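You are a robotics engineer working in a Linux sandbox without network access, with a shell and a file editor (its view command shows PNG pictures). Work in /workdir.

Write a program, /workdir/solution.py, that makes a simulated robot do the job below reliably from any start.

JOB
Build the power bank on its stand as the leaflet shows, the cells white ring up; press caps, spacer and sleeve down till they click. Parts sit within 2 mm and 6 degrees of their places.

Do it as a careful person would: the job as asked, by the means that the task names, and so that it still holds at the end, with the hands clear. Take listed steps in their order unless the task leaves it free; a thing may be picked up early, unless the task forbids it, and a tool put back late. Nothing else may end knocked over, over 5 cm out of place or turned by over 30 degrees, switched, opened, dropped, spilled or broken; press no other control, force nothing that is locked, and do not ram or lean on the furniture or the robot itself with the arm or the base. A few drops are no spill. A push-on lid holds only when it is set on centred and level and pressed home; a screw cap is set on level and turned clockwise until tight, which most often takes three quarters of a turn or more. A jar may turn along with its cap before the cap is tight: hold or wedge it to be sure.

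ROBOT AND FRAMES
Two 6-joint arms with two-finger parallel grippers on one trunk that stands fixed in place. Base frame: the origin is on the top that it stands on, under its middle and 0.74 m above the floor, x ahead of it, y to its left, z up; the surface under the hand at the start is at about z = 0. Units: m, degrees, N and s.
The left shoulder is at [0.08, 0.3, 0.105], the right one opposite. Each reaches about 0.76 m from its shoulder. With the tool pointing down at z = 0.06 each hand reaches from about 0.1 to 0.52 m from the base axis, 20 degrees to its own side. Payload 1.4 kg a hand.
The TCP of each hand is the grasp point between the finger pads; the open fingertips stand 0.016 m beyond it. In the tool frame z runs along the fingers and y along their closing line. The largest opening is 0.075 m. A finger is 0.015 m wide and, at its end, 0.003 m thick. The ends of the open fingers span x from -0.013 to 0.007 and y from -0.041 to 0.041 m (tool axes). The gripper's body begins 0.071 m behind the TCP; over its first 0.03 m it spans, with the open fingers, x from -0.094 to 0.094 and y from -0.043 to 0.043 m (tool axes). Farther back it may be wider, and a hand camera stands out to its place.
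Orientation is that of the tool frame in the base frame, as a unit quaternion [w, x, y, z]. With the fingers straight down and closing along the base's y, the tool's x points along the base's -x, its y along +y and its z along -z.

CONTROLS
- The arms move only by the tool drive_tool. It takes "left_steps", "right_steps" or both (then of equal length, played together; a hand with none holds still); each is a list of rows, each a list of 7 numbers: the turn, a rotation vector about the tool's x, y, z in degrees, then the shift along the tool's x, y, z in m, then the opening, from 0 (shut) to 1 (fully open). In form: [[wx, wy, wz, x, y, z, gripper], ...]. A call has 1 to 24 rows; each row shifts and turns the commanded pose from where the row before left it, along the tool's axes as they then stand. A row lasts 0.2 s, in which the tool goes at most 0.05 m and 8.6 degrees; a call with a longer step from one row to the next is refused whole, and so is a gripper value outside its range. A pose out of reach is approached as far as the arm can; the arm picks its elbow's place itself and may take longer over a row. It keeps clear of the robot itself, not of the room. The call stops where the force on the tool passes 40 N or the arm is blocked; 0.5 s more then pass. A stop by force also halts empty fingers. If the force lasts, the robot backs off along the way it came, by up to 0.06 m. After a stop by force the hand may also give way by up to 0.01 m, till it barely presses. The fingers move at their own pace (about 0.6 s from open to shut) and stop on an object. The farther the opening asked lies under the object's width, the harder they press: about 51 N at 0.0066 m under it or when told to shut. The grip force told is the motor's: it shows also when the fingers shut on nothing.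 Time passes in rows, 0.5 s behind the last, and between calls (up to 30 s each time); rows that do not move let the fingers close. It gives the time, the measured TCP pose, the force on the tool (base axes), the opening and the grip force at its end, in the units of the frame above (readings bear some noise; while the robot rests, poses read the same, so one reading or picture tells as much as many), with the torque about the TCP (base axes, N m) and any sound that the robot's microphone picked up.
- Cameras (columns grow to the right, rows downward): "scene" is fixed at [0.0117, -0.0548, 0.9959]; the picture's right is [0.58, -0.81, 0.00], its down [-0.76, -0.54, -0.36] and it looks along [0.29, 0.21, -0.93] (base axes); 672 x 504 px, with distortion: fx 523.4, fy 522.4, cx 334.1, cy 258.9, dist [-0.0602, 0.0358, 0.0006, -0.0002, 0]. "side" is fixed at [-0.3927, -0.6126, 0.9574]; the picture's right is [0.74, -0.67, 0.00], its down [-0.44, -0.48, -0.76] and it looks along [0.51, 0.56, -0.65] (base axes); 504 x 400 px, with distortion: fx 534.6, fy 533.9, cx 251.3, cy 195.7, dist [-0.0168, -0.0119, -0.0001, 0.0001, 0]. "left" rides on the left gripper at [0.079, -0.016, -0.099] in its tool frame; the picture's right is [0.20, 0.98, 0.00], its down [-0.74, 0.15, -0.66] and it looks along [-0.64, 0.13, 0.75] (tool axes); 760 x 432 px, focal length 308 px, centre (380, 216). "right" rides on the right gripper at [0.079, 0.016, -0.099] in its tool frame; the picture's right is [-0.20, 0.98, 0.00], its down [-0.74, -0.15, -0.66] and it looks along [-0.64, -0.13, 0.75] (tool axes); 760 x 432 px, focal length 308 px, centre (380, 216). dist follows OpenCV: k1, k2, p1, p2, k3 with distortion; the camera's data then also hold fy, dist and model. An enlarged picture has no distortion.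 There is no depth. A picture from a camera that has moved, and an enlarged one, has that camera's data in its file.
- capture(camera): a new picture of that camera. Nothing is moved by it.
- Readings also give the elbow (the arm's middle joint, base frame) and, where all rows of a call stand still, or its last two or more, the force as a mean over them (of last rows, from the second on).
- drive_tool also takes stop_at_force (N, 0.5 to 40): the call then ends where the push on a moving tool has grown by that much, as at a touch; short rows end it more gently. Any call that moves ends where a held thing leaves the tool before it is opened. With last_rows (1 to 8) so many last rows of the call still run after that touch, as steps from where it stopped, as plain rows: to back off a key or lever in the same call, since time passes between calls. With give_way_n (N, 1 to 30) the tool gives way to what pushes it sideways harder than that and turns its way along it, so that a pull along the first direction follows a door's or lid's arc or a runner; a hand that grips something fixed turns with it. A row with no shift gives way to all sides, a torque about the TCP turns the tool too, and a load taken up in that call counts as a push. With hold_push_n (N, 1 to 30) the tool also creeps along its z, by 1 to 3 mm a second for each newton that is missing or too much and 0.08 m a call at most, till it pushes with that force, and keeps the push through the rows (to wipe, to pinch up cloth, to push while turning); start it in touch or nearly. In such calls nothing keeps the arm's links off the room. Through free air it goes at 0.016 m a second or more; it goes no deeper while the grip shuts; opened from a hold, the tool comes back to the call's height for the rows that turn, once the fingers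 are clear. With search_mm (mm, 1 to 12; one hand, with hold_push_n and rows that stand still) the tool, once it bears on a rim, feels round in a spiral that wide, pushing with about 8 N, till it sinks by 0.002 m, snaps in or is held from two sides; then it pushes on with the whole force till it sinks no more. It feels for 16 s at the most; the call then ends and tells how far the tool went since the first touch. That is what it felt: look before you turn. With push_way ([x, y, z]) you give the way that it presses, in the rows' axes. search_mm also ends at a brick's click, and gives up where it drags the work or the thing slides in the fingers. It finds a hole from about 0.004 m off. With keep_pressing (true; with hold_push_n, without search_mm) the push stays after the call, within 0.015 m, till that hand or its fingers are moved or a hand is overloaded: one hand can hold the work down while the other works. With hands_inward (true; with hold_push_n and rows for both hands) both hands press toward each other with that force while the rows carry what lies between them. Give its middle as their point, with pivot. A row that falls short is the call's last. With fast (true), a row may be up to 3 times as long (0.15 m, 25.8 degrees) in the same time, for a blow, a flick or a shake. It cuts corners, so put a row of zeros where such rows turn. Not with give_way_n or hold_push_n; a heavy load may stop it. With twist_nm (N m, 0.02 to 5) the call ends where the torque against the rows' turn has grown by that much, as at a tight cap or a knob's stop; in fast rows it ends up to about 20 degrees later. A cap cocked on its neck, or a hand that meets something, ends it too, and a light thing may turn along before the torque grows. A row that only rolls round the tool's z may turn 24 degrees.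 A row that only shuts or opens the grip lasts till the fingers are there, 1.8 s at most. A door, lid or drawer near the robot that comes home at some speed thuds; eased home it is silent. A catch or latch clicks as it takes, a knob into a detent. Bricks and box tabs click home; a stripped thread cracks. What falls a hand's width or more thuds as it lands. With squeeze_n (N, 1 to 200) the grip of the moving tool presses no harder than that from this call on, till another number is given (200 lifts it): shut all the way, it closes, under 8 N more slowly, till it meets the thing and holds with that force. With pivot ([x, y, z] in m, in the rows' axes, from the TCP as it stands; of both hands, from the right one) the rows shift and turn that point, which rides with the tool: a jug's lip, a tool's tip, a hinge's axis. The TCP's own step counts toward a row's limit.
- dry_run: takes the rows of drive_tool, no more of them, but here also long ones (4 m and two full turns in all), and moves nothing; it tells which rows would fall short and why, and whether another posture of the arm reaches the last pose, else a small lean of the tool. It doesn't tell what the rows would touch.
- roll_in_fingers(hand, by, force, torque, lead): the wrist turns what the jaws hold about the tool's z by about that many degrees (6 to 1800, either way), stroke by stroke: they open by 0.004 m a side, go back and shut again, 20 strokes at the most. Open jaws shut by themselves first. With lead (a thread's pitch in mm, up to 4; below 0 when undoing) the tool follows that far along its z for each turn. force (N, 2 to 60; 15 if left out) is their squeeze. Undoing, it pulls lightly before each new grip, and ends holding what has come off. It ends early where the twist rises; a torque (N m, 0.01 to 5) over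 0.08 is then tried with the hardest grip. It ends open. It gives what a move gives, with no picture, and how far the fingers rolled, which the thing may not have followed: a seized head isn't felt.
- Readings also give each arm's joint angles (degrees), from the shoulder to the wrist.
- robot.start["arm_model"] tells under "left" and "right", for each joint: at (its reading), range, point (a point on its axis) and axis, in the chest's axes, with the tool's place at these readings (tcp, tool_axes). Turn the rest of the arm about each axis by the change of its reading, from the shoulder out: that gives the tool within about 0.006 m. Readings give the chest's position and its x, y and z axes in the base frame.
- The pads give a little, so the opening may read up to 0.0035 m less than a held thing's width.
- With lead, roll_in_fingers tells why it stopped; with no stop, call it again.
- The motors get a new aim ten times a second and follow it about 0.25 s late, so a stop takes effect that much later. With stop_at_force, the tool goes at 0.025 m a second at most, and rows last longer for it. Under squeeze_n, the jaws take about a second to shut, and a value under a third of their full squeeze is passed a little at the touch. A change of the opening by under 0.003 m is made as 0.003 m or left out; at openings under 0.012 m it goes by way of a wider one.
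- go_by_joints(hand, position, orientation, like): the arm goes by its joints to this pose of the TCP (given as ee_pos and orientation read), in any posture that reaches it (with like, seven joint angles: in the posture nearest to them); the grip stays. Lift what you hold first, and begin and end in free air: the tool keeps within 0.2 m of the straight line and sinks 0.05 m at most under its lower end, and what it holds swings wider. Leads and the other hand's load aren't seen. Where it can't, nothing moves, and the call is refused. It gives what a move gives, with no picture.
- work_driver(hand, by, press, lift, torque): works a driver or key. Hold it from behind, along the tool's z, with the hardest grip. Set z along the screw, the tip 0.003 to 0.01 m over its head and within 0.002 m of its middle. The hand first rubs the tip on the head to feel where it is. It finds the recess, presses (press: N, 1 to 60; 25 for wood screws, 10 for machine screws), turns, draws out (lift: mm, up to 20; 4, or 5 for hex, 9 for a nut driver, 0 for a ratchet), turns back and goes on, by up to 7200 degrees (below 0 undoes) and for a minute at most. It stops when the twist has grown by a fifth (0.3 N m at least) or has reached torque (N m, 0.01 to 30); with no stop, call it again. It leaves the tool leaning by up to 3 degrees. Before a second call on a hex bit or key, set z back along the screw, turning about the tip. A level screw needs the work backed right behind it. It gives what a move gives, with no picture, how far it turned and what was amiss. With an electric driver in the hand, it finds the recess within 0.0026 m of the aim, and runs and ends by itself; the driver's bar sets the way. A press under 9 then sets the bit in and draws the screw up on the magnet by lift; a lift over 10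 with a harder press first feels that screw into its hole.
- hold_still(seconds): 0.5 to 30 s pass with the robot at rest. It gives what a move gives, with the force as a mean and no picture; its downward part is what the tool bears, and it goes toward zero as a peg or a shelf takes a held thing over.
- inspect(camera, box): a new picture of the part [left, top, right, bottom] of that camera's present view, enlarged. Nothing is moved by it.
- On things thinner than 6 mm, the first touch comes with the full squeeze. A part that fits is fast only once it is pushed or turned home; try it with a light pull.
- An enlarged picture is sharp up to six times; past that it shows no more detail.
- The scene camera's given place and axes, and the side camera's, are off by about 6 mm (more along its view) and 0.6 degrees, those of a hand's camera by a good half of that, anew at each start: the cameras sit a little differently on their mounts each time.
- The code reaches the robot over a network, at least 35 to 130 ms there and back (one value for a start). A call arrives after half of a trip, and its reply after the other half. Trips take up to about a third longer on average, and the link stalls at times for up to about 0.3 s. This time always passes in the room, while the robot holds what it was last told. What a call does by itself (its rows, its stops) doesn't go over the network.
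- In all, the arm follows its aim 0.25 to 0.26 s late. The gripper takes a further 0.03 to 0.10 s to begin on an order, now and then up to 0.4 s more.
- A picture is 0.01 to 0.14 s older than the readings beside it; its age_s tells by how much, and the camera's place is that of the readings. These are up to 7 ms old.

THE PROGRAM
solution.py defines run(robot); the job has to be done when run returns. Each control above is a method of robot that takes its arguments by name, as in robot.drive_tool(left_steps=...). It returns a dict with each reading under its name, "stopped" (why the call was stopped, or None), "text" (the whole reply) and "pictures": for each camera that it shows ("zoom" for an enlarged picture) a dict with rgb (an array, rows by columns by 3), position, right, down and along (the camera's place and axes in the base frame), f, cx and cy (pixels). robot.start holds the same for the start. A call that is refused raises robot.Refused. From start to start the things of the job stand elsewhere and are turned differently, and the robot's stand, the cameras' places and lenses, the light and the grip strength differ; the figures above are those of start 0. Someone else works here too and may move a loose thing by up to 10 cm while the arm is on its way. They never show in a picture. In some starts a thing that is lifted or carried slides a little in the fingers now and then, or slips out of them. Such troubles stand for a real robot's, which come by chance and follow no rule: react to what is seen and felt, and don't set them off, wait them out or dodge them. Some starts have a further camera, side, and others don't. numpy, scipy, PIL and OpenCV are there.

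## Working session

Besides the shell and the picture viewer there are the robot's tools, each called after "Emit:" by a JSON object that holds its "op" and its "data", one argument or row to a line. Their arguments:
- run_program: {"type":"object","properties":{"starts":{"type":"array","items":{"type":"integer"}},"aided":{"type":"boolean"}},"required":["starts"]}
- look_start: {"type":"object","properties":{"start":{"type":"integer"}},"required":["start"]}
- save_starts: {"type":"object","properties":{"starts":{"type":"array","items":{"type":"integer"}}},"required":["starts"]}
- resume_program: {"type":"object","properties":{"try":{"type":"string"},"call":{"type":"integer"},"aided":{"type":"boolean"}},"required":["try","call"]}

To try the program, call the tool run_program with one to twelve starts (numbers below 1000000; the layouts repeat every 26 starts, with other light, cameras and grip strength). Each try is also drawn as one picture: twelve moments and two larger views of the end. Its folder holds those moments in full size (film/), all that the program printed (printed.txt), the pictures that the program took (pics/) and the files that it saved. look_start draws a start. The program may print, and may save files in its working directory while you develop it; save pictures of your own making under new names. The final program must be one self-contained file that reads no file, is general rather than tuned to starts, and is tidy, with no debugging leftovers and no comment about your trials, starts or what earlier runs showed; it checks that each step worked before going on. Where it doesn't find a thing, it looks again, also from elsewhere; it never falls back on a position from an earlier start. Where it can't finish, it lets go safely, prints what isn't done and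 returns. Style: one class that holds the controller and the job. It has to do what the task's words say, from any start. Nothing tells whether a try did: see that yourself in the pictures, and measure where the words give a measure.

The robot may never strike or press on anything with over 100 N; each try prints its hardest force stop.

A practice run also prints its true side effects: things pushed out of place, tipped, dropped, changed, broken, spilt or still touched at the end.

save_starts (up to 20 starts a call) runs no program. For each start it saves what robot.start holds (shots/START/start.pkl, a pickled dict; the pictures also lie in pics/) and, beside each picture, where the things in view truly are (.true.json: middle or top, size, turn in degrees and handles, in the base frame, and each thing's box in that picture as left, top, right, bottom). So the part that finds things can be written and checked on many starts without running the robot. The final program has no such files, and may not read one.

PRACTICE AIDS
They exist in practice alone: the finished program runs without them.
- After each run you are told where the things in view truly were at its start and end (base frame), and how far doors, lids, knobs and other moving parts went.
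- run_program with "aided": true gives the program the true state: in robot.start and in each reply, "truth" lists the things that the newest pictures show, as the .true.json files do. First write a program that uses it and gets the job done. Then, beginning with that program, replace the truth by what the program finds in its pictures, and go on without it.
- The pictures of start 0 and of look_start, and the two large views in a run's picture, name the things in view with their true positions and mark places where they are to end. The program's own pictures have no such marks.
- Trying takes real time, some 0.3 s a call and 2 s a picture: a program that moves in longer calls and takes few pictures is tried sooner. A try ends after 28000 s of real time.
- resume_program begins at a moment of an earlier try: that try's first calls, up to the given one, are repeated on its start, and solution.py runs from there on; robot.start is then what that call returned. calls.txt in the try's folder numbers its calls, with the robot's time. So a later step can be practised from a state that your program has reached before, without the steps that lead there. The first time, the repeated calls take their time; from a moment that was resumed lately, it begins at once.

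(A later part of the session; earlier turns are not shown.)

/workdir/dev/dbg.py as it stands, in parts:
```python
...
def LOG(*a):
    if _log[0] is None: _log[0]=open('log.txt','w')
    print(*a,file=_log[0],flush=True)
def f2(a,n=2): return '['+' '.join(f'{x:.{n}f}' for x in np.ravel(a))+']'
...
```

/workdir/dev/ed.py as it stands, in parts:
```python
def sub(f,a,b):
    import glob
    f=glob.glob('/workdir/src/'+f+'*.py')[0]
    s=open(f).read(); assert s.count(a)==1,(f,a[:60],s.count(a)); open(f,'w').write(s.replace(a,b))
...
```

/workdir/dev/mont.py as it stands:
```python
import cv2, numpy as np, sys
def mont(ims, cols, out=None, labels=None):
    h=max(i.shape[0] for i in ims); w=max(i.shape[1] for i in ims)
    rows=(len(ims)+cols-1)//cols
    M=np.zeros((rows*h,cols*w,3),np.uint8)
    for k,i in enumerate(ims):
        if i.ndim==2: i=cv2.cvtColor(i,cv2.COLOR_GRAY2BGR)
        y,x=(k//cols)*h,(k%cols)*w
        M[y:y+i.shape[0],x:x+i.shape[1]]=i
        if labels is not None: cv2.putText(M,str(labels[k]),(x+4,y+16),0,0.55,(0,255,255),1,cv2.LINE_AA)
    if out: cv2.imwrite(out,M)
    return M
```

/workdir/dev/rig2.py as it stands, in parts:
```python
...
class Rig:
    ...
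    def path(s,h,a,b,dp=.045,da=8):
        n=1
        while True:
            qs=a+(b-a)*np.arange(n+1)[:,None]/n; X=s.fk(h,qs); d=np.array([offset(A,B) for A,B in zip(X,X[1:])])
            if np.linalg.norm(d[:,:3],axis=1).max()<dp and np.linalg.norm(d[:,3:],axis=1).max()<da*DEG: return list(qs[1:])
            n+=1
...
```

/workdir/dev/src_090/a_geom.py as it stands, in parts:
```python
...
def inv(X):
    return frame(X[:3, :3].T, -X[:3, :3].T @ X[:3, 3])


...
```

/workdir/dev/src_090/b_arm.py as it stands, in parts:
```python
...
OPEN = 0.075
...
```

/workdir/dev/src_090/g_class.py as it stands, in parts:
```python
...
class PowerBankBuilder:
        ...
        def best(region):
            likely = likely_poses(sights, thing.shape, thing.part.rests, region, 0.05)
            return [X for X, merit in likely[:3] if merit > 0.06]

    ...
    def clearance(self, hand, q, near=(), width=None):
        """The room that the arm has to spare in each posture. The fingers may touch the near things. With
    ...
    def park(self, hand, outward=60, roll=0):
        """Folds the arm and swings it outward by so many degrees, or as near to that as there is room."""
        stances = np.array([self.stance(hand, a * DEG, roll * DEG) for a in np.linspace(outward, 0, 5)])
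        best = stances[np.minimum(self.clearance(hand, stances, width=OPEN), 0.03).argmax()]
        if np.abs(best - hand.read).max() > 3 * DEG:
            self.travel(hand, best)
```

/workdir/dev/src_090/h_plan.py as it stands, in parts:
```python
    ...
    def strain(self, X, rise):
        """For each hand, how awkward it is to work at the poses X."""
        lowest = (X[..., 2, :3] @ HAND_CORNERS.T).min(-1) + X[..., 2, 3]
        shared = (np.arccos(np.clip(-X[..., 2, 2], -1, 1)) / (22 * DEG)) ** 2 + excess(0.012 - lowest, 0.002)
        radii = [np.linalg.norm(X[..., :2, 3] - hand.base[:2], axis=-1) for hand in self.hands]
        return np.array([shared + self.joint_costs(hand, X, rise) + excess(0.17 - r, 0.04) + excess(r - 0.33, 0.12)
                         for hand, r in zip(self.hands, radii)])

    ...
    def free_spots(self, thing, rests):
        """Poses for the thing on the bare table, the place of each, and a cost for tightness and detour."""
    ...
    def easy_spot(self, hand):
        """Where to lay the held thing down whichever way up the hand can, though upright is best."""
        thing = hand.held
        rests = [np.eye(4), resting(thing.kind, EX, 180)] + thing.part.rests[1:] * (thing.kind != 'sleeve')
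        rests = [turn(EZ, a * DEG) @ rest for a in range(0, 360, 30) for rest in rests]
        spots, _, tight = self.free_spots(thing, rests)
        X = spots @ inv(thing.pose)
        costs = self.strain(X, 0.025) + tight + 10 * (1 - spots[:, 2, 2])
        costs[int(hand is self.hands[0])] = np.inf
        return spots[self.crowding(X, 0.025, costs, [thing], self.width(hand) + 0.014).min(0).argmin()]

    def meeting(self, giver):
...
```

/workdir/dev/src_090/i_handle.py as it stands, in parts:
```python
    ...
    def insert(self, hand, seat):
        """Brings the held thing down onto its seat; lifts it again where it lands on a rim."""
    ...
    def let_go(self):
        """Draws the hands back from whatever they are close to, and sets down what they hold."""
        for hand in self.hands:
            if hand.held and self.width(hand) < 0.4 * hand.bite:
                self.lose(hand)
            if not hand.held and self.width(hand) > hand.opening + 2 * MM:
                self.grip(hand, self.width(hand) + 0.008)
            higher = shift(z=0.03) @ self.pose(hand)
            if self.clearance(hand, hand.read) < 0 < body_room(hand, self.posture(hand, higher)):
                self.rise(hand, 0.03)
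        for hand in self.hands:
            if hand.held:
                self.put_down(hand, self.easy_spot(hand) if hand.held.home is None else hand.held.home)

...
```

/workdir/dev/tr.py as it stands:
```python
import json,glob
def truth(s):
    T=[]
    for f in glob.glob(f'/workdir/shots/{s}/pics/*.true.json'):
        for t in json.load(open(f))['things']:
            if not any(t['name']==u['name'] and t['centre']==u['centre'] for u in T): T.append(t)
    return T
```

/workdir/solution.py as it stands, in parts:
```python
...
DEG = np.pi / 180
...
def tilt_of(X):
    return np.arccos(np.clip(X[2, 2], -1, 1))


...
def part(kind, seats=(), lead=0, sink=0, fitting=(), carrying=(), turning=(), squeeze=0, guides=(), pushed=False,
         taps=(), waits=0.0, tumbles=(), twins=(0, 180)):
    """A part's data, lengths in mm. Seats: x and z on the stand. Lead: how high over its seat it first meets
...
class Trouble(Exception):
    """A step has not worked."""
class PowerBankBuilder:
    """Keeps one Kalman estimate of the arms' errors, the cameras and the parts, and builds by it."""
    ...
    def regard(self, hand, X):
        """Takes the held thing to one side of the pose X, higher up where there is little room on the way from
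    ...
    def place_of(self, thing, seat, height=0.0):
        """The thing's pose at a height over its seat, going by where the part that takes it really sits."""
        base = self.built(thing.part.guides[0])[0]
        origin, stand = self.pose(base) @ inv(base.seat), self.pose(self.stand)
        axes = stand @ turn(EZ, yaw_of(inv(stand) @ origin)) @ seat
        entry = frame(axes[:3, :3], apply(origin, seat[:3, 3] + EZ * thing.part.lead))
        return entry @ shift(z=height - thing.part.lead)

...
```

View /workdir/v/a.png

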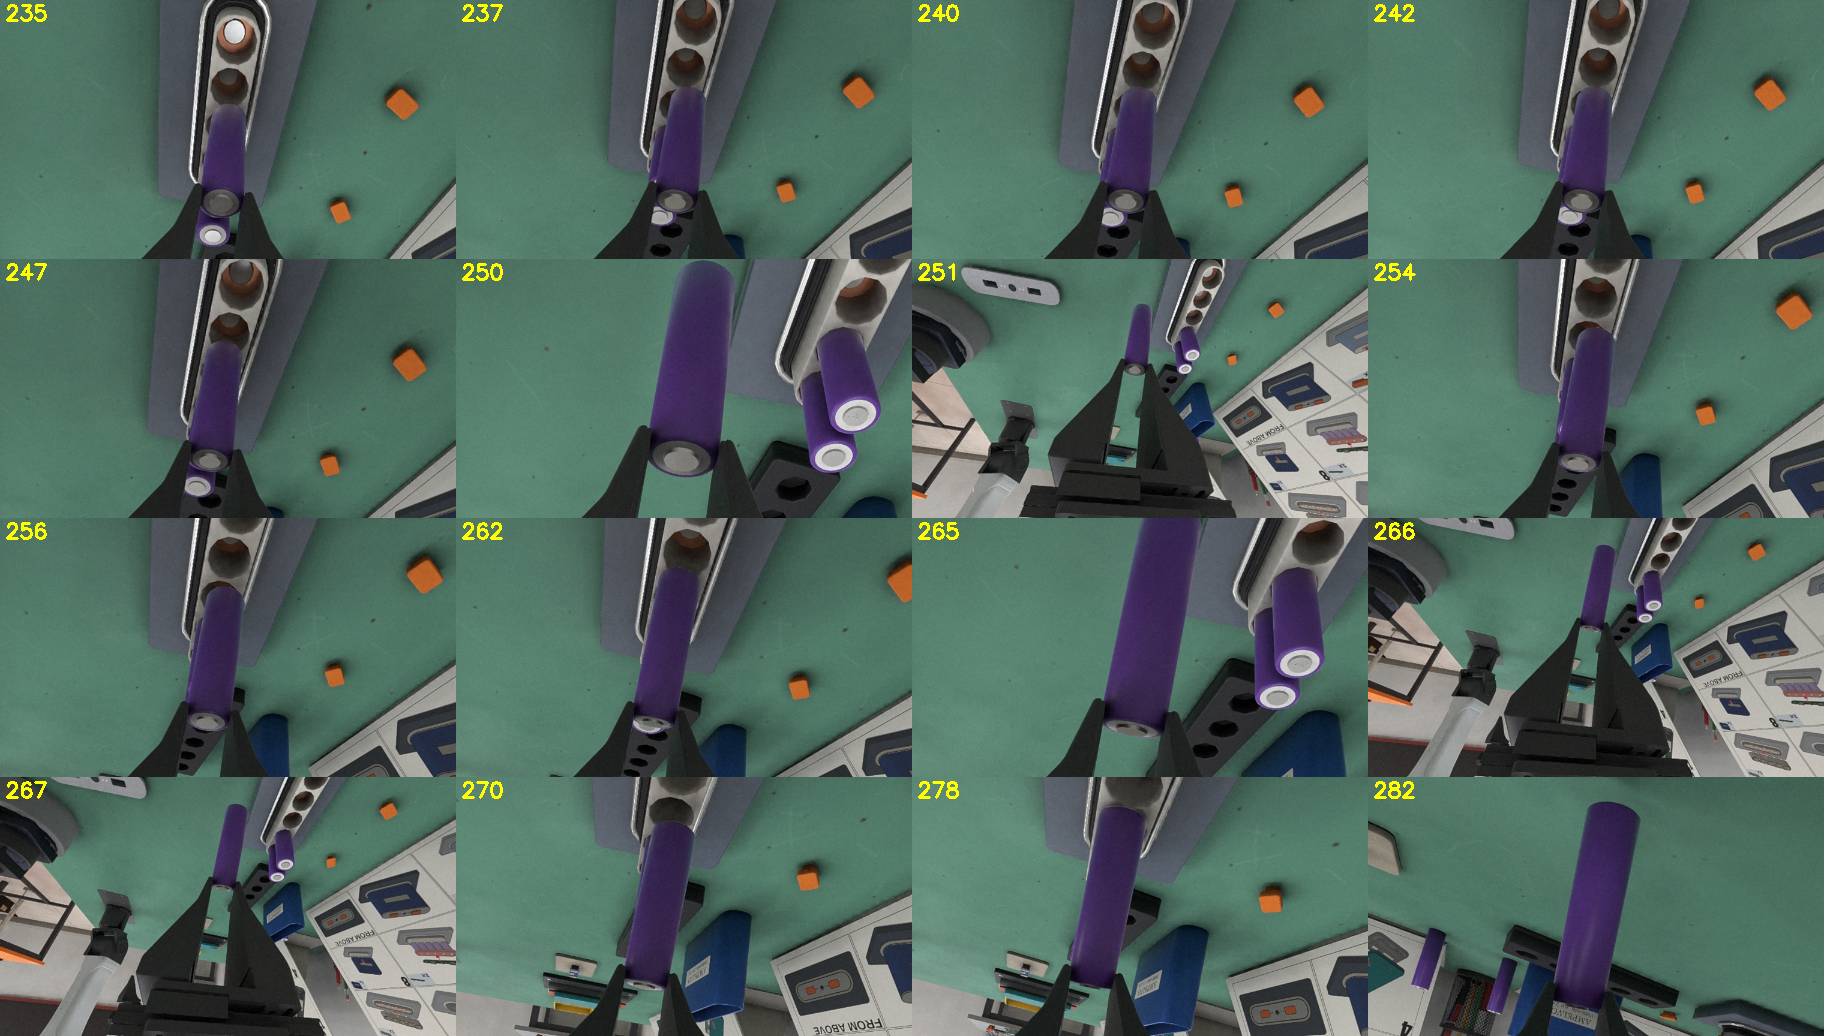

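```bash
cd /workdir && ls runs/090_start283/pics | grep png | tail -50 | head -32 | tr '\n' ' '; python3 - <<'E'
import cv2,numpy as np,glob
fs=sorted(glob.glob('runs/090_start283/pics/*zoom.png'))[-44:-14]
ims=[]
for f in fs:
    a=cv2.imread(f); a=cv2.resize(a,(380,216)); cv2.putText(a,f.split('/')[-1][:3],(5,20),0,.7,(0,255,255),2); ims.append(a)
cv2.imwrite('v/a.png',np.vstack([np.hstack(ims[i:i+5]) for i in range(0,30,5)]))
E
```

```text
128_zoom.png 135_zoom.png 136_zoom.png 139_zoom.png 141_zoom.png 143_zoom.png 146_zoom.png 148_zoom.png 161_zoom.png 163_zoom.png 169_zoom.png 170_zoom.png 173_zoom.png 175_zoom.png 177_zoom.png 179_zoom.png 183_zoom.png 187_zoom.png 190_zoom.png 192_zoom.png 200_zoom.png 201_zoom.png 203_zoom.png 205_zoom.png 207_zoom.png 210_zoom.png 212_zoom.png 214_zoom.png 218_zoom.png 221_zoom.png 223_zoom.png 230_zoom.png 
```

View /workdir/v/a.png

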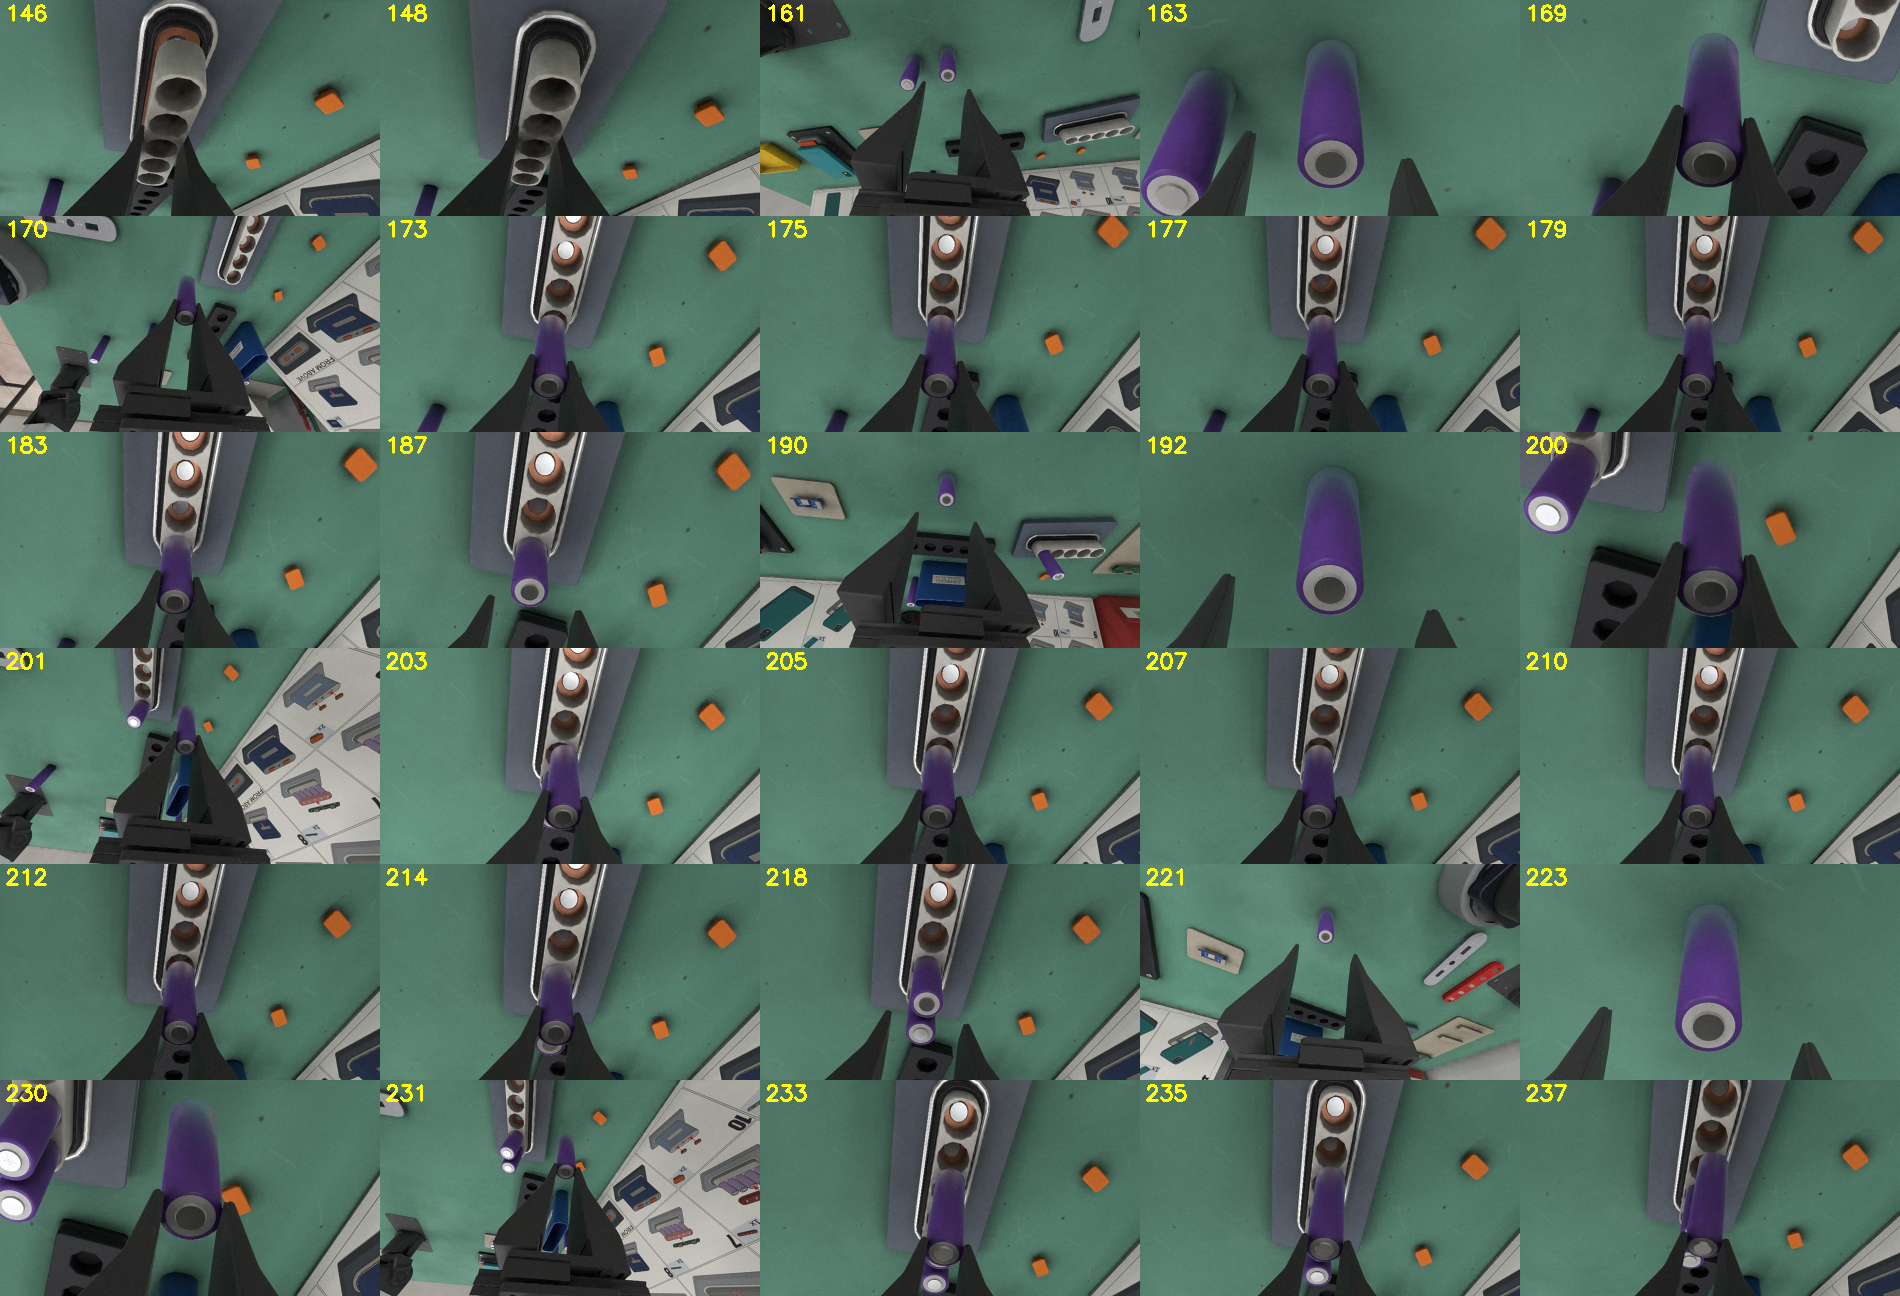

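```bash
cd /workdir && python3 - <<'E'
import sys; sys.path.insert(0,'dev')
from ed import *
sub('g','''self.clearance(hand, stances, width=OPEN), 0.03).argmax()]''','''self.clearance(hand, stances, width=OPEN), 0.03).round(4).argmax()]''')
sub('h','''        """Where to lay the held thing down whichever way up the hand can, though upright is best."""
''','''        """Where to lay the held thing down whichever way up the hand can, though upright is best. The place that
        it came from is better still, but is tried only once."""
''')
sub('h','''        spots, _, tight = self.free_spots(thing, rests)
        X = spots @ inv(thing.pose)
        costs = self.strain(X, 0.025) + tight + 10 * (1 - spots[:, 2, 2])
''','''        spots, _, tight = self.free_spots(thing, rests)
        if thing.home is not None:
            spots, tight, thing.home = np.vstack([spots, [thing.home]]), np.r_[tight, -20], None
        X = spots @ inv(thing.pose)
        costs = self.strain(X, 0.025) + tight + 10 * (1 - spots[:, 2, 2])
''')
sub('i','''self.easy_spot(hand) if hand.held.home is None else hand.held.home)''','''self.easy_spot(hand))''')
E
grep -n "\.home" src/*.py; sed -n 100,215p src/f_job.py
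```

```text
src/h_plan.py:221:        if thing.home is not None:
src/h_plan.py:222:            spots, tight, thing.home = np.vstack([spots, [thing.home]]), np.r_[tight, -20], None
src/i_handle.py:131:        thing.home = None if seated or thing.strayed or askew.any() else self.pose(thing)
src/i_handle.py:189:        giver.held, thing.home = None, None
src/i_handle.py:256:        hand.held, hand.bite, sleeve.home = sleeve, 0.0, None
                    for x in (-22, 0, 22) for lean in range(-45, 46, 15) for flip in FLIPS])


def hooking(dip, share):
    """In the lying sleeve's axes: where a pinch is counted from, when that share of the tipping is done."""
    tipped = FAR_EDGE @ turn(EX, -share * dip) @ inv(FAR_EDGE)
    return tipped @ RIM @ turn(EX, (share - 1) * dip) @ shift(y=(1 - share) * BITE * np.tan(dip) / 2)


BEFORE, HOOKED, TIPPED = (np.array([hooking(dip, share) @ shift(z=back) @ PINCHES for dip in DIPS])
                          for share, back in ((0, BITE + 14 * MM), (0, 0), (1, 0)))
HOOK_COSTS = np.array([[-6], [-4], [4]]) + (PINCHES[:, 0, 3] / 0.025) ** 2

SIGNS = {'left': np.array([-1, 1, 1, 1, 1, -1]), 'right': np.array([1, 1, 1, 1, -1, 1])}
STIFFNESS = np.array([80, 80, 80, 10, 10, 10])  # N m per radian
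FRICTION = np.array([0.4, 1.0, 0.75, 0.55, 0.45, 0.35]) * DEG
SCATTER = np.array([0.1, 0.2, 0.27, 0.15, 0.08, 0.13]) * DEG
BACK = np.array([1.3, 1.5, 1.8, 1.5, 1.3, 1.5]) * DEG
OFFSETS = np.array([1.6, 0.8, 1.0, 3, 2, 3.5]) * DEG
WANDER = np.diag(np.r_[OFFSETS / 4, np.zeros(6)] ** 2)
DRIFT = np.array([0.15, 0.35, 0.2, 0.2, 0.15, 0.15]) * DEG
PLAY, TOUCH, CAUTION = 0.1 * DEG, 6.5, 4 * MM
SHOULDER_ONLY = np.eye(6)[1]
STILL, SLIP = np.zeros((6, 6)), spread(4, 0.1, 4, 0.5, 7, 0.3)
SHOVE = spread(6, 6, 0.1, 0.1, 0.1, 3)
STAND_MOVES = [flat(x * MM, y * MM, 0, yaw * DEG) for x, y in itertools.product(range(-120, 121, 40), repeat=2)
               for yaw in (0, -25, 25) if np.hypot(x, y) < 130]
SURVEYS = (((0, 0), (45, 0)), ((20, 0), (60, 90)), ((35, 90), (0, 90), (0, -90)))
# How far the left and the right arm swing outward, and how the wrists are rolled to see what is beside the bases.
LOOKOUTS = ((60, 60, 0), (50, 50, -90), (-45, 60, 0), (60, -45, 0), (0, 0, 0), (80, 80, 90), (-80, 30, 0), (30, -80, 0))


def symmetries(kind, X):
    """The turns about its own axis after which a thing at pose X looks the same and can be gripped."""
    if kind == 'cell':
        level = np.arctan2(X[2, 1], X[2, 0])
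        return np.array([turn(EZ, level + a * DEG) for a in range(0, 360, 15 if abs(X[2, 2]) > 0.7 else 180)])
    return FLIPS[:1] if kind == 'sleeve' and X[2, 2] < 0.7 else FLIPS


def laid(part, X):
    """The poses in which a part lies still on the table, at the place and in the direction that it has at pose X."""
    shape = MODELS[part.kind]
    long = np.argmax(shape.high - shape.low)
    place, heading = apply(X, shape.middle)[:2], np.arctan2(*X[1::-1, long])
    return [flat(*place, 0, heading - np.arctan2(*rest[1::-1, long])) @ flip @ rest
            for rest in part.rests for flip in FLIPS[:1 + (abs(rest[2, 2]) < 0.9)]]


def depth_of(X, shape, grip):
    """How far the fingertips reach down beside a thing at pose X."""
    tool = X @ grip
    return apply(X, shape.corners)[:, 2].max() - apply(tool, EZ * TIP)[2] + 5 * MM * np.sin(tilt_of(tool @ DOWN))


def upward(X):
    """The steepest way along which the fingers of a tool at pose X can be drawn off what lies between them."""
    return unit(EZ - X[:3, 1] * X[2, 1])


def tip_height(X, width):
    """The height of the lower fingertip (with a negative width, of the upper one), for arrays of tool poses."""
    return X[..., 2, 3] + TIP * X[..., 2, 2] - np.abs(X[..., 2, 1]) * width / 2 - np.abs(X[..., 2, 0]) * 4 * MM


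def touching(X):
    """The tool pose X, shifted till the lowest part of its closed fingertips is at the origin."""
    corners = apply(X, [(6 * MM, 0, TIP), (-5 * MM, 0, TIP)])
    return frame(p=-corners[corners[:, 2] < corners[:, 2].min() + MM].mean(0)) @ X


RAKES = np.array([shift(z=2.5 * MM) @ touching(turn(EZ, yaw * DEG) @ turn(EY, lean * DEG) @ turn(EX, roll * DEG) @ DOWN)
                  for yaw in range(0, 360, 15) for lean in range(-30, 31, 15) for roll in range(-48, 49, 12)])
CLOSED_FINGERS = np.array([(x, y * (2.5 + 0.2 * up), 16 - up)
                           for up in range(0, 33, 4) for x in (7, -5 - up) for y in (-1, 1)]) * MM


def lever(shape):
    """How far from its middle a part's fit is felt."""
    return min(1.8 * (shape.high[0] - shape.high[1]), 0.048)


def sideways(miss, shape):
    """How far a miss puts the worse end of a part aside."""
    return np.hypot(miss[0], abs(miss[1]) + lever(shape) * abs(miss[5]))


def excess(amount, scale):
    return (np.maximum(amount, 0) / scale) ** 2


def eased(count):
    return (1 - np.cos(np.arange(1, count + 1) * np.pi / count)) / 2


def best_turns(rates, miss):
    """The joint turns, the shoulder's left out, that promise the least miss when their own scatter is counted."""
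    options = []
    for chosen in itertools.product((0, 1), (0,), (0, 1), (0, 1), (0, 1), (0, 1)):
        A = rates * chosen
        turns = -np.linalg.solve(A.T @ A + 20 * np.eye(6), A.T @ miss)
        if any(chosen):
            options.append((np.sum((miss + A @ turns) ** 2) + 0.4 * np.sum((A * SCATTER) ** 2), turns * chosen))
    return min(options, key=lambda option: option[0])[1]


def level_spread(X, *sigma):
    """A spread along the base's axes, carried into those of the pose X."""
    A = adjoint(frame(X[:3, :3].T))
    return A @ spread(*sigma) @ A.T


def finger_spread(X, cov):
    """A spread about the fingertips along the tool's axes, carried into those of a thing held at pose X."""
    A = adjoint(inv(X) @ shift(z=TIP - 4 * MM))
    return A @ cov @ A.T
```

```bash
cd /workdir && python3 - <<'E'
import cv2,numpy as np,glob
fs=sorted(glob.glob('runs/090_start272/pics/*zoom.png'))
fs=[f for f in fs if cv2.imread(f).shape[1]!=672][-64:]
print(len(fs))
ims=[]
for f in fs[-48:]:
    a=cv2.imread(f); a=cv2.resize(a,(316,180)); cv2.putText(a,f.split('/')[-1][:3],(5,20),0,.7,(0,255,255),2); ims.append(a)
cv2.imwrite('v/a.png',np.vstack([np.hstack(ims[i:i+6]) for i in range(0,48,6)]))
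E
```

```text
64
```

View /workdir/v/a.png

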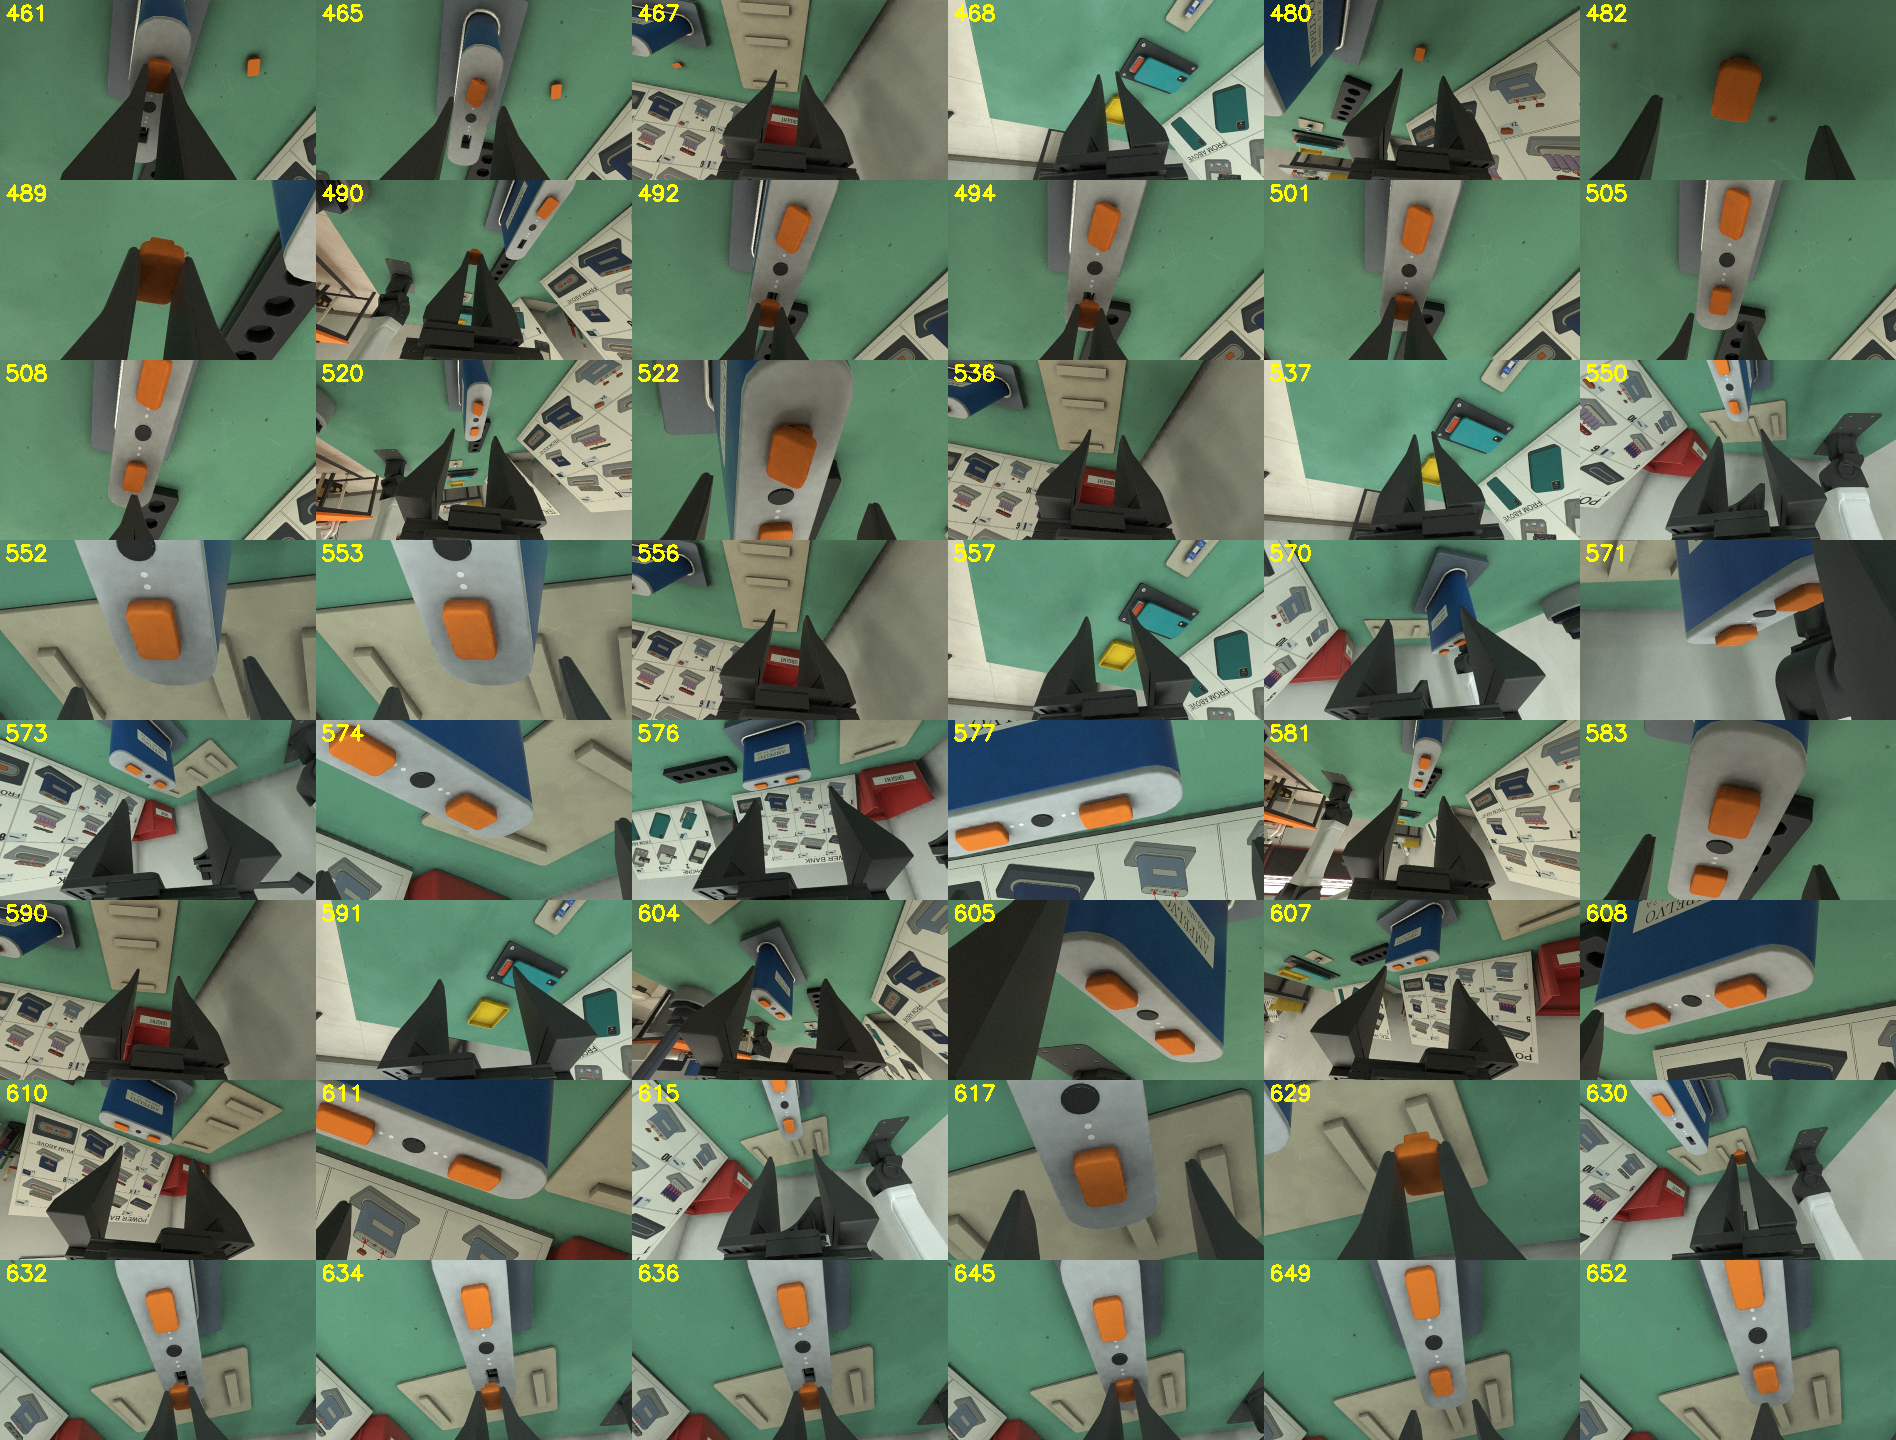

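```bash
cd /workdir && cat dev/lib.py | head -20; cat > dev/sol_back.py <<'E'
import sys; sys.path.insert(0,'/workdir/dev')
from dbg import *
class Back(Dev):
    keep=False
    def insert(s,hand,seat):
        t=hand.held
        if not getattr(t,'refused',0):
            t.refused=1
            s.regard(hand,s.place_of(t,seat,t.part.lead+.008))
            raise Trouble('inj')
        return super().insert(hand,seat)
    def easy_spot(s,hand):
        home=hand.held.home; spot=super().easy_spot(hand)
        LOG(s.robot.n,'SPOT',hand.held.kind,'none' if home is None else 'home' if np.allclose(home,spot) else 'OTHER '+f2(home[:3,3]*1e3,0),f2(spot[:3,3]*1e3,0),'tilt %.0f'%(tilt_of(spot)/DEG))
        return spot
    def snap(s,tag): LOG('SNAP',tag,s.robot.n)
    def search(s,views): return PowerBankBuilder.search(s,views)
def run(robot):
    Back(robot).run()
E
cp dev/sol_back.py solution.py
```

```text
import glob,pickle,time,sys
import linecache
_src=''.join(open(_f).read() for _f in sorted(glob.glob('/workdir/src/*.py'))); linecache.cache['ALL']=(len(_src),None,_src.splitlines(True),'ALL'); exec(compile(_src,'ALL','exec'))
np.set_printoptions(precision=3,suppress=True,linewidth=200)
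from mont import mont
from tr import truth
KIND={'steel assembly stand':'stand','black foot cap':'foot cap','copper contact plate':'plate','white cell spacer':'spacer','purple round cell':'cell','red cell bridge':'bridge','green charger board':'board','blue metal sleeve':'sleeve','grey top cap':'top cap','orange dust cap':'dust cap'}
def rpose(r,h):
    w,x,y,z=r[h+'_orientation']; return frame(Rotation.from_quat([x,y,z,w]).as_matrix(),r[h+'_ee_pos'])
def mkview(c,gain=None):
    g=table_gain(c['rgb']) if gain is None else gain
    if g is None: g=np.ones(3,np.float32)
    return Record(image=c['rgb'].astype(np.float32)*g.astype(np.float32),f=c['f'],centre=np.array([c['cx'],c['cy']])-.5,pose=camera_pose(c),gain=g)
def draw(v,items,k=1,gamma=1):
    im=(255*np.clip(v.image[...,::-1]/255,0,1)**gamma).astype(np.uint8)
    if k!=1: im=cv2.resize(im,None,fx=k,fy=k,interpolation=cv2.INTER_CUBIC)
    im=np.ascontiguousarray(im)
    for it in items:
        X,sh=it[:2]; P=outline(v,X,sh,4/k,it[2] if len(it)>2 else ())[0]
        for p in np.round((pixels(v,apply(X,P))+.5)*k-.5).astype(int): im[p[1],p[0]]=(0,255,255)
```

Emit:
{"op": "run_program", "data": {
  "starts": [283,279,278,273],
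  "aided": true
}}

```text
start 283: the program ran to its end; ended at 1814 s after 1247 calls; force stops 0; side effects: none; picture: runs/098_start283/film.png
truly, at the start (base frame, m): steel assembly stand middle [0.315, 0.148, 0.009], turned 98.0 degrees; copper contact plate middle [0.259, 0.344, 0.015], turned -85.0 degrees; purple round cell middle [0.235, -0.059, 0.033], turned -90.0 degrees; purple round cell middle [0.138, -0.085, 0.033], turned 78.0 degrees; purple round cell middle [0.141, -0.131, 0.033], turned -151.0 degrees; purple round cell middle [0.464, -0.19, 0.033], turned 124.0 degrees; purple round cell middle [0.474, -0.108, 0.033], turned -23.0 degrees; red cell bridge middle [0.111, 0.169, 0.008], turned -175.0 degrees; green charger board middle [0.371, 0.354, 0.018], turned -85.0 degrees; black foot cap middle [0.203, 0.339, 0.018], turned -85.0 degrees; white cell spacer middle [0.472, 0.197, 0.011], turned 93.0 degrees; blue metal sleeve middle [0.42, -0.038, 0.043], turned -90.0 degrees; grey top cap middle [0.098, 0.089, 0.004], turned 10.0 degrees; orange dust cap middle [0.423, 0.18, 0.005], turned -18.0 degrees; orange dust cap middle [0.429, 0.091, 0.005], turned -43.0 degrees; teal phone back middle [0.324, -0.39, 0.031], turned -90.0 degrees
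truly, at the end (base frame, m): steel assembly stand middle [0.315, 0.148, 0.009], turned 98.0 degrees; copper contact plate middle [0.315, 0.149, 0.021], turned -83.0 degrees; purple round cell middle [0.318, 0.128, 0.055], turned 155.0 degrees; purple round cell middle [0.32, 0.107, 0.055], turned -29.0 degrees; purple round cell middle [0.315, 0.148, 0.055], turned -170.0 degrees; purple round cell middle [0.312, 0.169, 0.055], turned 62.0 degrees; purple round cell middle [0.309, 0.19, 0.055], turned -19.0 degrees; red cell bridge middle [0.315, 0.148, 0.087], turned 98.0 degrees; green charger board middle [0.315, 0.148, 0.095], turned -82.0 degrees; black foot cap middle [0.315, 0.148, 0.019], turned -82.0 degrees; white cell spacer middle [0.315, 0.148, 0.032], turned -82.0 degrees; blue metal sleeve middle [0.315, 0.148, 0.062], turned -82.0 degrees; grey top cap middle [0.315, 0.148, 0.105], turned -82.0 degrees; orange dust cap middle [0.311, 0.174, 0.108], turned -82.0 degrees; orange dust cap middle [0.318, 0.123, 0.108], turned -82.0 degrees; long parts board middle [0.287, 0.346, 0.007], turned -85.0 degrees
foot cap: inj
foot cap: the left arm was stopped: stopped in row 10 (left hand): the held thing left the tool; the commanded pose is now the measured one
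plate: inj
spacer: inj
cell: inj
cell: inj
cell: inj
cell: inj
cell: the left arm was stopped: stopped in row 5 (left hand): the held thing left the tool; the commanded pose is now the measured one
cell: the right arm would meet the robot
cell: the left arm was stopped: out of reach
bridge: inj
bridge: the left arm was stopped: stopped in row 1 (left hand): the held thing left the tool; the commanded pose is now the measured one
board: inj
sleeve: inj
top cap: the left arm was stopped: stopped in row 13 (left hand): the held thing left the tool; the commanded pose is now the measured one
dust cap: inj
dust cap: inj
All parts are fitted.

start 279: the program ran to its end; ended at 2126 s after 1370 calls; force stops 0; side effects: none; picture: runs/098_start279/film.png
truly, at the start (base frame, m): steel assembly stand middle [0.241, 0.49, 0.009], turned -103.0 degrees; copper contact plate middle [0.158, 0.699, 0.015], turned -82.0 degrees; purple round cell middle [0.359, 0.514, 0.033], turned 162.0 degrees; purple round cell middle [0.156, 0.17, 0.033], turned -12.0 degrees; purple round cell middle [0.356, 0.43, 0.033], turned 30.0 degrees; purple round cell middle [0.187, 0.32, 0.033], turned 79.0 degrees; purple round cell middle [0.32, 0.15, 0.033], turned 166.0 degrees; red cell bridge middle [0.097, 0.426, 0.008], turned 1.0 degrees; green charger board middle [0.269, 0.714, 0.018], turned -82.0 degrees; black foot cap middle [0.103, 0.691, 0.018], turned -82.0 degrees; white cell spacer middle [0.402, 0.453, 0.011], turned -91.0 degrees; blue metal sleeve middle [0.378, 0.251, 0.043], turned -94.0 degrees; grey top cap middle [0.11, 0.548, 0.004], turned -31.0 degrees; orange dust cap middle [0.423, 0.192, 0.005], turned -90.0 degrees; orange dust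 cap middle [0.196, 0.263, 0.005], turned -126.0 degrees; long parts board middle [0.186, 0.702, 0.007], turned -82.0 degrees
truly, at the end (base frame, m): steel assembly stand middle [0.241, 0.49, 0.009], turned -103.0 degrees; copper contact plate middle [0.241, 0.49, 0.021], turned -103.0 degrees; purple round cell middle [0.241, 0.491, 0.055], turned 104.0 degrees; purple round cell middle [0.246, 0.511, 0.055], turned 15.0 degrees; purple round cell middle [0.232, 0.45, 0.055], turned -100.0 degrees; purple round cell middle [0.236, 0.47, 0.055], turned -164.0 degrees; purple round cell middle [0.25, 0.531, 0.055], turned -174.0 degrees; red cell bridge middle [0.241, 0.49, 0.087], turned 77.0 degrees; green charger board middle [0.241, 0.491, 0.095], turned 77.0 degrees; black foot cap middle [0.241, 0.49, 0.019], turned -103.0 degrees; white cell spacer middle [0.241, 0.49, 0.032], turned 77.0 degrees; blue metal sleeve middle [0.241, 0.49, 0.062], turned 77.0 degrees; grey top cap middle [0.241, 0.49, 0.105], turned -103.0 degrees; orange dust cap middle [0.247, 0.516, 0.108], turned -103.0 degrees; orange dust cap middle [0.235, 0.465, 0.108], turned -103.0 degrees; new socket board middle [0.227, 0.075, 0.015], turned -99.0 degrees
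foot cap: inj
plate: the left arm was stopped: stopped in row 6 (left hand): the held thing left the tool; the commanded pose is now the measured one
plate: inj
plate: the left arm was stopped: stopped in row 7 (left hand): the held thing left the tool; the commanded pose is now the measured one
plate: the left arm was stopped: stopped in row 22 (left hand): the held thing left the tool; the commanded pose is now the measured one
plate: the left arm was stopped: stopped in row 6 (left hand): the held thing left the tool; the commanded pose is now the measured one
spacer: inj
cell: the cell is not where it was
cell: inj
cell: inj
cell: inj
cell: inj
cell: inj
bridge: the left arm was stopped: stopped in row 9 (left hand): the held thing left the tool; the commanded pose is now the measured one
board: inj
board: the left arm was stopped: stopped in row 8 (left hand): the held thing left the tool; the commanded pose is now the measured one
board: the board is not where it was
board: the left arm was stopped: stopped in row 23 (left hand): the held thing left the tool; the commanded pose is now the measured one
board: the board was not gripped well
sleeve: inj
top cap: inj
dust cap: inj
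dust cap: inj
All parts are fitted.

start 278: the program ran to its end; ended at 1541 s after 1008 calls; force stops 0; side effects: none; picture: runs/098_start278/film.png
truly, at the start (base frame, m): steel assembly stand middle [0.363, 0.243, 0.009], turned -59.0 degrees; copper contact plate middle [0.194, 0.476, 0.015], turned -103.0 degrees; purple round cell middle [0.433, 0.385, 0.033], turned -172.0 degrees; purple round cell middle [0.213, -0.026, 0.033], turned 63.0 degrees; purple round cell middle [0.228, 0.132, 0.033], turned 165.0 degrees; purple round cell middle [0.464, 0.233, 0.033], turned 106.0 degrees; purple round cell middle [0.22, 0.09, 0.033], turned 99.0 degrees; red cell bridge middle [0.28, 0.554, 0.011], turned -103.0 degrees; green charger board middle [0.303, 0.451, 0.018], turned -103.0 degrees; black foot cap middle [0.139, 0.488, 0.018], turned -103.0 degrees; white cell spacer middle [0.175, 0.208, 0.011], turned 127.0 degrees; blue metal sleeve middle [0.443, 0.024, 0.015], turned 87.0 degrees; grey top cap middle [0.278, 0.019, 0.004], turned 79.0 degrees; orange dust cap middle [0.199, 0.014, 0.005], turned -64.0 degrees; orange dust cap middle [0.387, -0.1, 0.005], turned -19.0 degrees; teal phone back middle [0.324, -0.29, 0.031], turned -90.0 degrees
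truly, at the end (base frame, m): steel assembly stand middle [0.363, 0.243, 0.009], turned -59.0 degrees; purple round cell middle [0.352, 0.261, 0.055], turned 37.0 degrees; purple round cell middle [0.363, 0.243, 0.055], turned 57.0 degrees; purple round cell middle [0.374, 0.225, 0.055], turned 33.0 degrees; purple round cell middle [0.341, 0.279, 0.055], turned -31.0 degrees; purple round cell middle [0.385, 0.207, 0.055], turned -25.0 degrees; red cell bridge middle [0.363, 0.243, 0.087], turned 122.0 degrees; green charger board middle [0.363, 0.243, 0.095], turned 122.0 degrees; black foot cap middle [0.363, 0.243, 0.019], turned 121.0 degrees; white cell spacer middle [0.363, 0.243, 0.032], turned 121.0 degrees; blue metal sleeve middle [0.363, 0.243, 0.062], turned 121.0 degrees; grey top cap middle [0.363, 0.243, 0.105], turned 121.0 degrees; orange dust cap middle [0.35, 0.265, 0.108], turned -60.0 degrees; orange dust cap middle [0.376, 0.22, 0.108], turned -59.0 degrees; long parts board middle [0.221, 0.47, 0.007], turned -103.0 degrees; teal phone back middle [0.324, -0.29, 0.031], turned -90.0 degrees
foot cap: inj
plate: inj
spacer: inj
cell: inj
cell: inj
cell: inj
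cell: inj
cell: inj
bridge: inj
board: inj
sleeve: inj
top cap: inj
dust cap: inj
dust cap: inj
All parts are fitted.

start 273: the program ran to its end; ended at 1507 s after 1016 calls; force stops 0; side effects: none; picture: runs/098_start273/film.png
truly, at the start (base frame, m): steel assembly stand middle [0.32, 0.365, 0.009], turned -83.0 degrees; copper contact plate middle [0.284, 0.54, 0.015], turned -88.0 degrees; purple round cell middle [0.415, 0.171, 0.033], turned -16.0 degrees; purple round cell middle [0.463, 0.354, 0.033], turned 68.0 degrees; purple round cell middle [0.237, 0.084, 0.033], turned -167.0 degrees; purple round cell middle [0.299, 0.093, 0.033], turned 53.0 degrees; purple round cell middle [0.139, 0.125, 0.033], turned 67.0 degrees; red cell bridge middle [0.059, 0.49, 0.008], turned 117.0 degrees; green charger board middle [0.396, 0.544, 0.018], turned -88.0 degrees; black foot cap middle [0.228, 0.538, 0.018], turned -88.0 degrees; white cell spacer middle [0.406, 0.316, 0.011], turned -86.0 degrees; blue metal sleeve middle [0.421, 0.042, 0.015], turned 88.0 degrees; grey top cap middle [0.186, 0.245, 0.004], turned 5.0 degrees; orange dust cap middle [0.169, 0.165, 0.005], turned -176.0 degrees; orange dust cap middle [0.465, 0.149, 0.005], turned 39.0 degrees; teal phone back middle [0.324, -0.19, 0.031], turned -90.0 degrees
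truly, at the end (base frame, m): steel assembly stand middle [0.32, 0.365, 0.009], turned -83.0 degrees; copper contact plate middle [0.32, 0.365, 0.021], turned 97.0 degrees; purple round cell middle [0.323, 0.345, 0.055], turned -148.0 degrees; purple round cell middle [0.325, 0.324, 0.055], turned 50.0 degrees; purple round cell middle [0.318, 0.386, 0.055], turned -103.0 degrees; purple round cell middle [0.32, 0.365, 0.055], turned -70.0 degrees; purple round cell middle [0.315, 0.407, 0.055], turned -158.0 degrees; red cell bridge middle [0.32, 0.365, 0.087], turned 97.0 degrees; green charger board middle [0.32, 0.366, 0.095], turned -83.0 degrees; black foot cap middle [0.32, 0.365, 0.019], turned -83.0 degrees; white cell spacer middle [0.32, 0.365, 0.032], turned -83.0 degrees; blue metal sleeve middle [0.32, 0.365, 0.062], turned -83.0 degrees; grey top cap middle [0.32, 0.365, 0.105], turned -83.0 degrees; orange dust cap middle [0.317, 0.391, 0.108], turned -83.0 degrees; orange dust cap middle [0.323, 0.34, 0.108], turned -83.0 degrees; black cell holder middle [0.354, 0.155, 0.008], turned -90.0 degrees
foot cap: inj
plate: inj
spacer: inj
cell: inj
cell: inj
cell: inj
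cell: inj
cell: inj
bridge: inj
board: inj
sleeve: inj
top cap: inj
dust cap: inj
dust cap: inj
dust cap: the dust cap does not go in
All parts are fitted.
```

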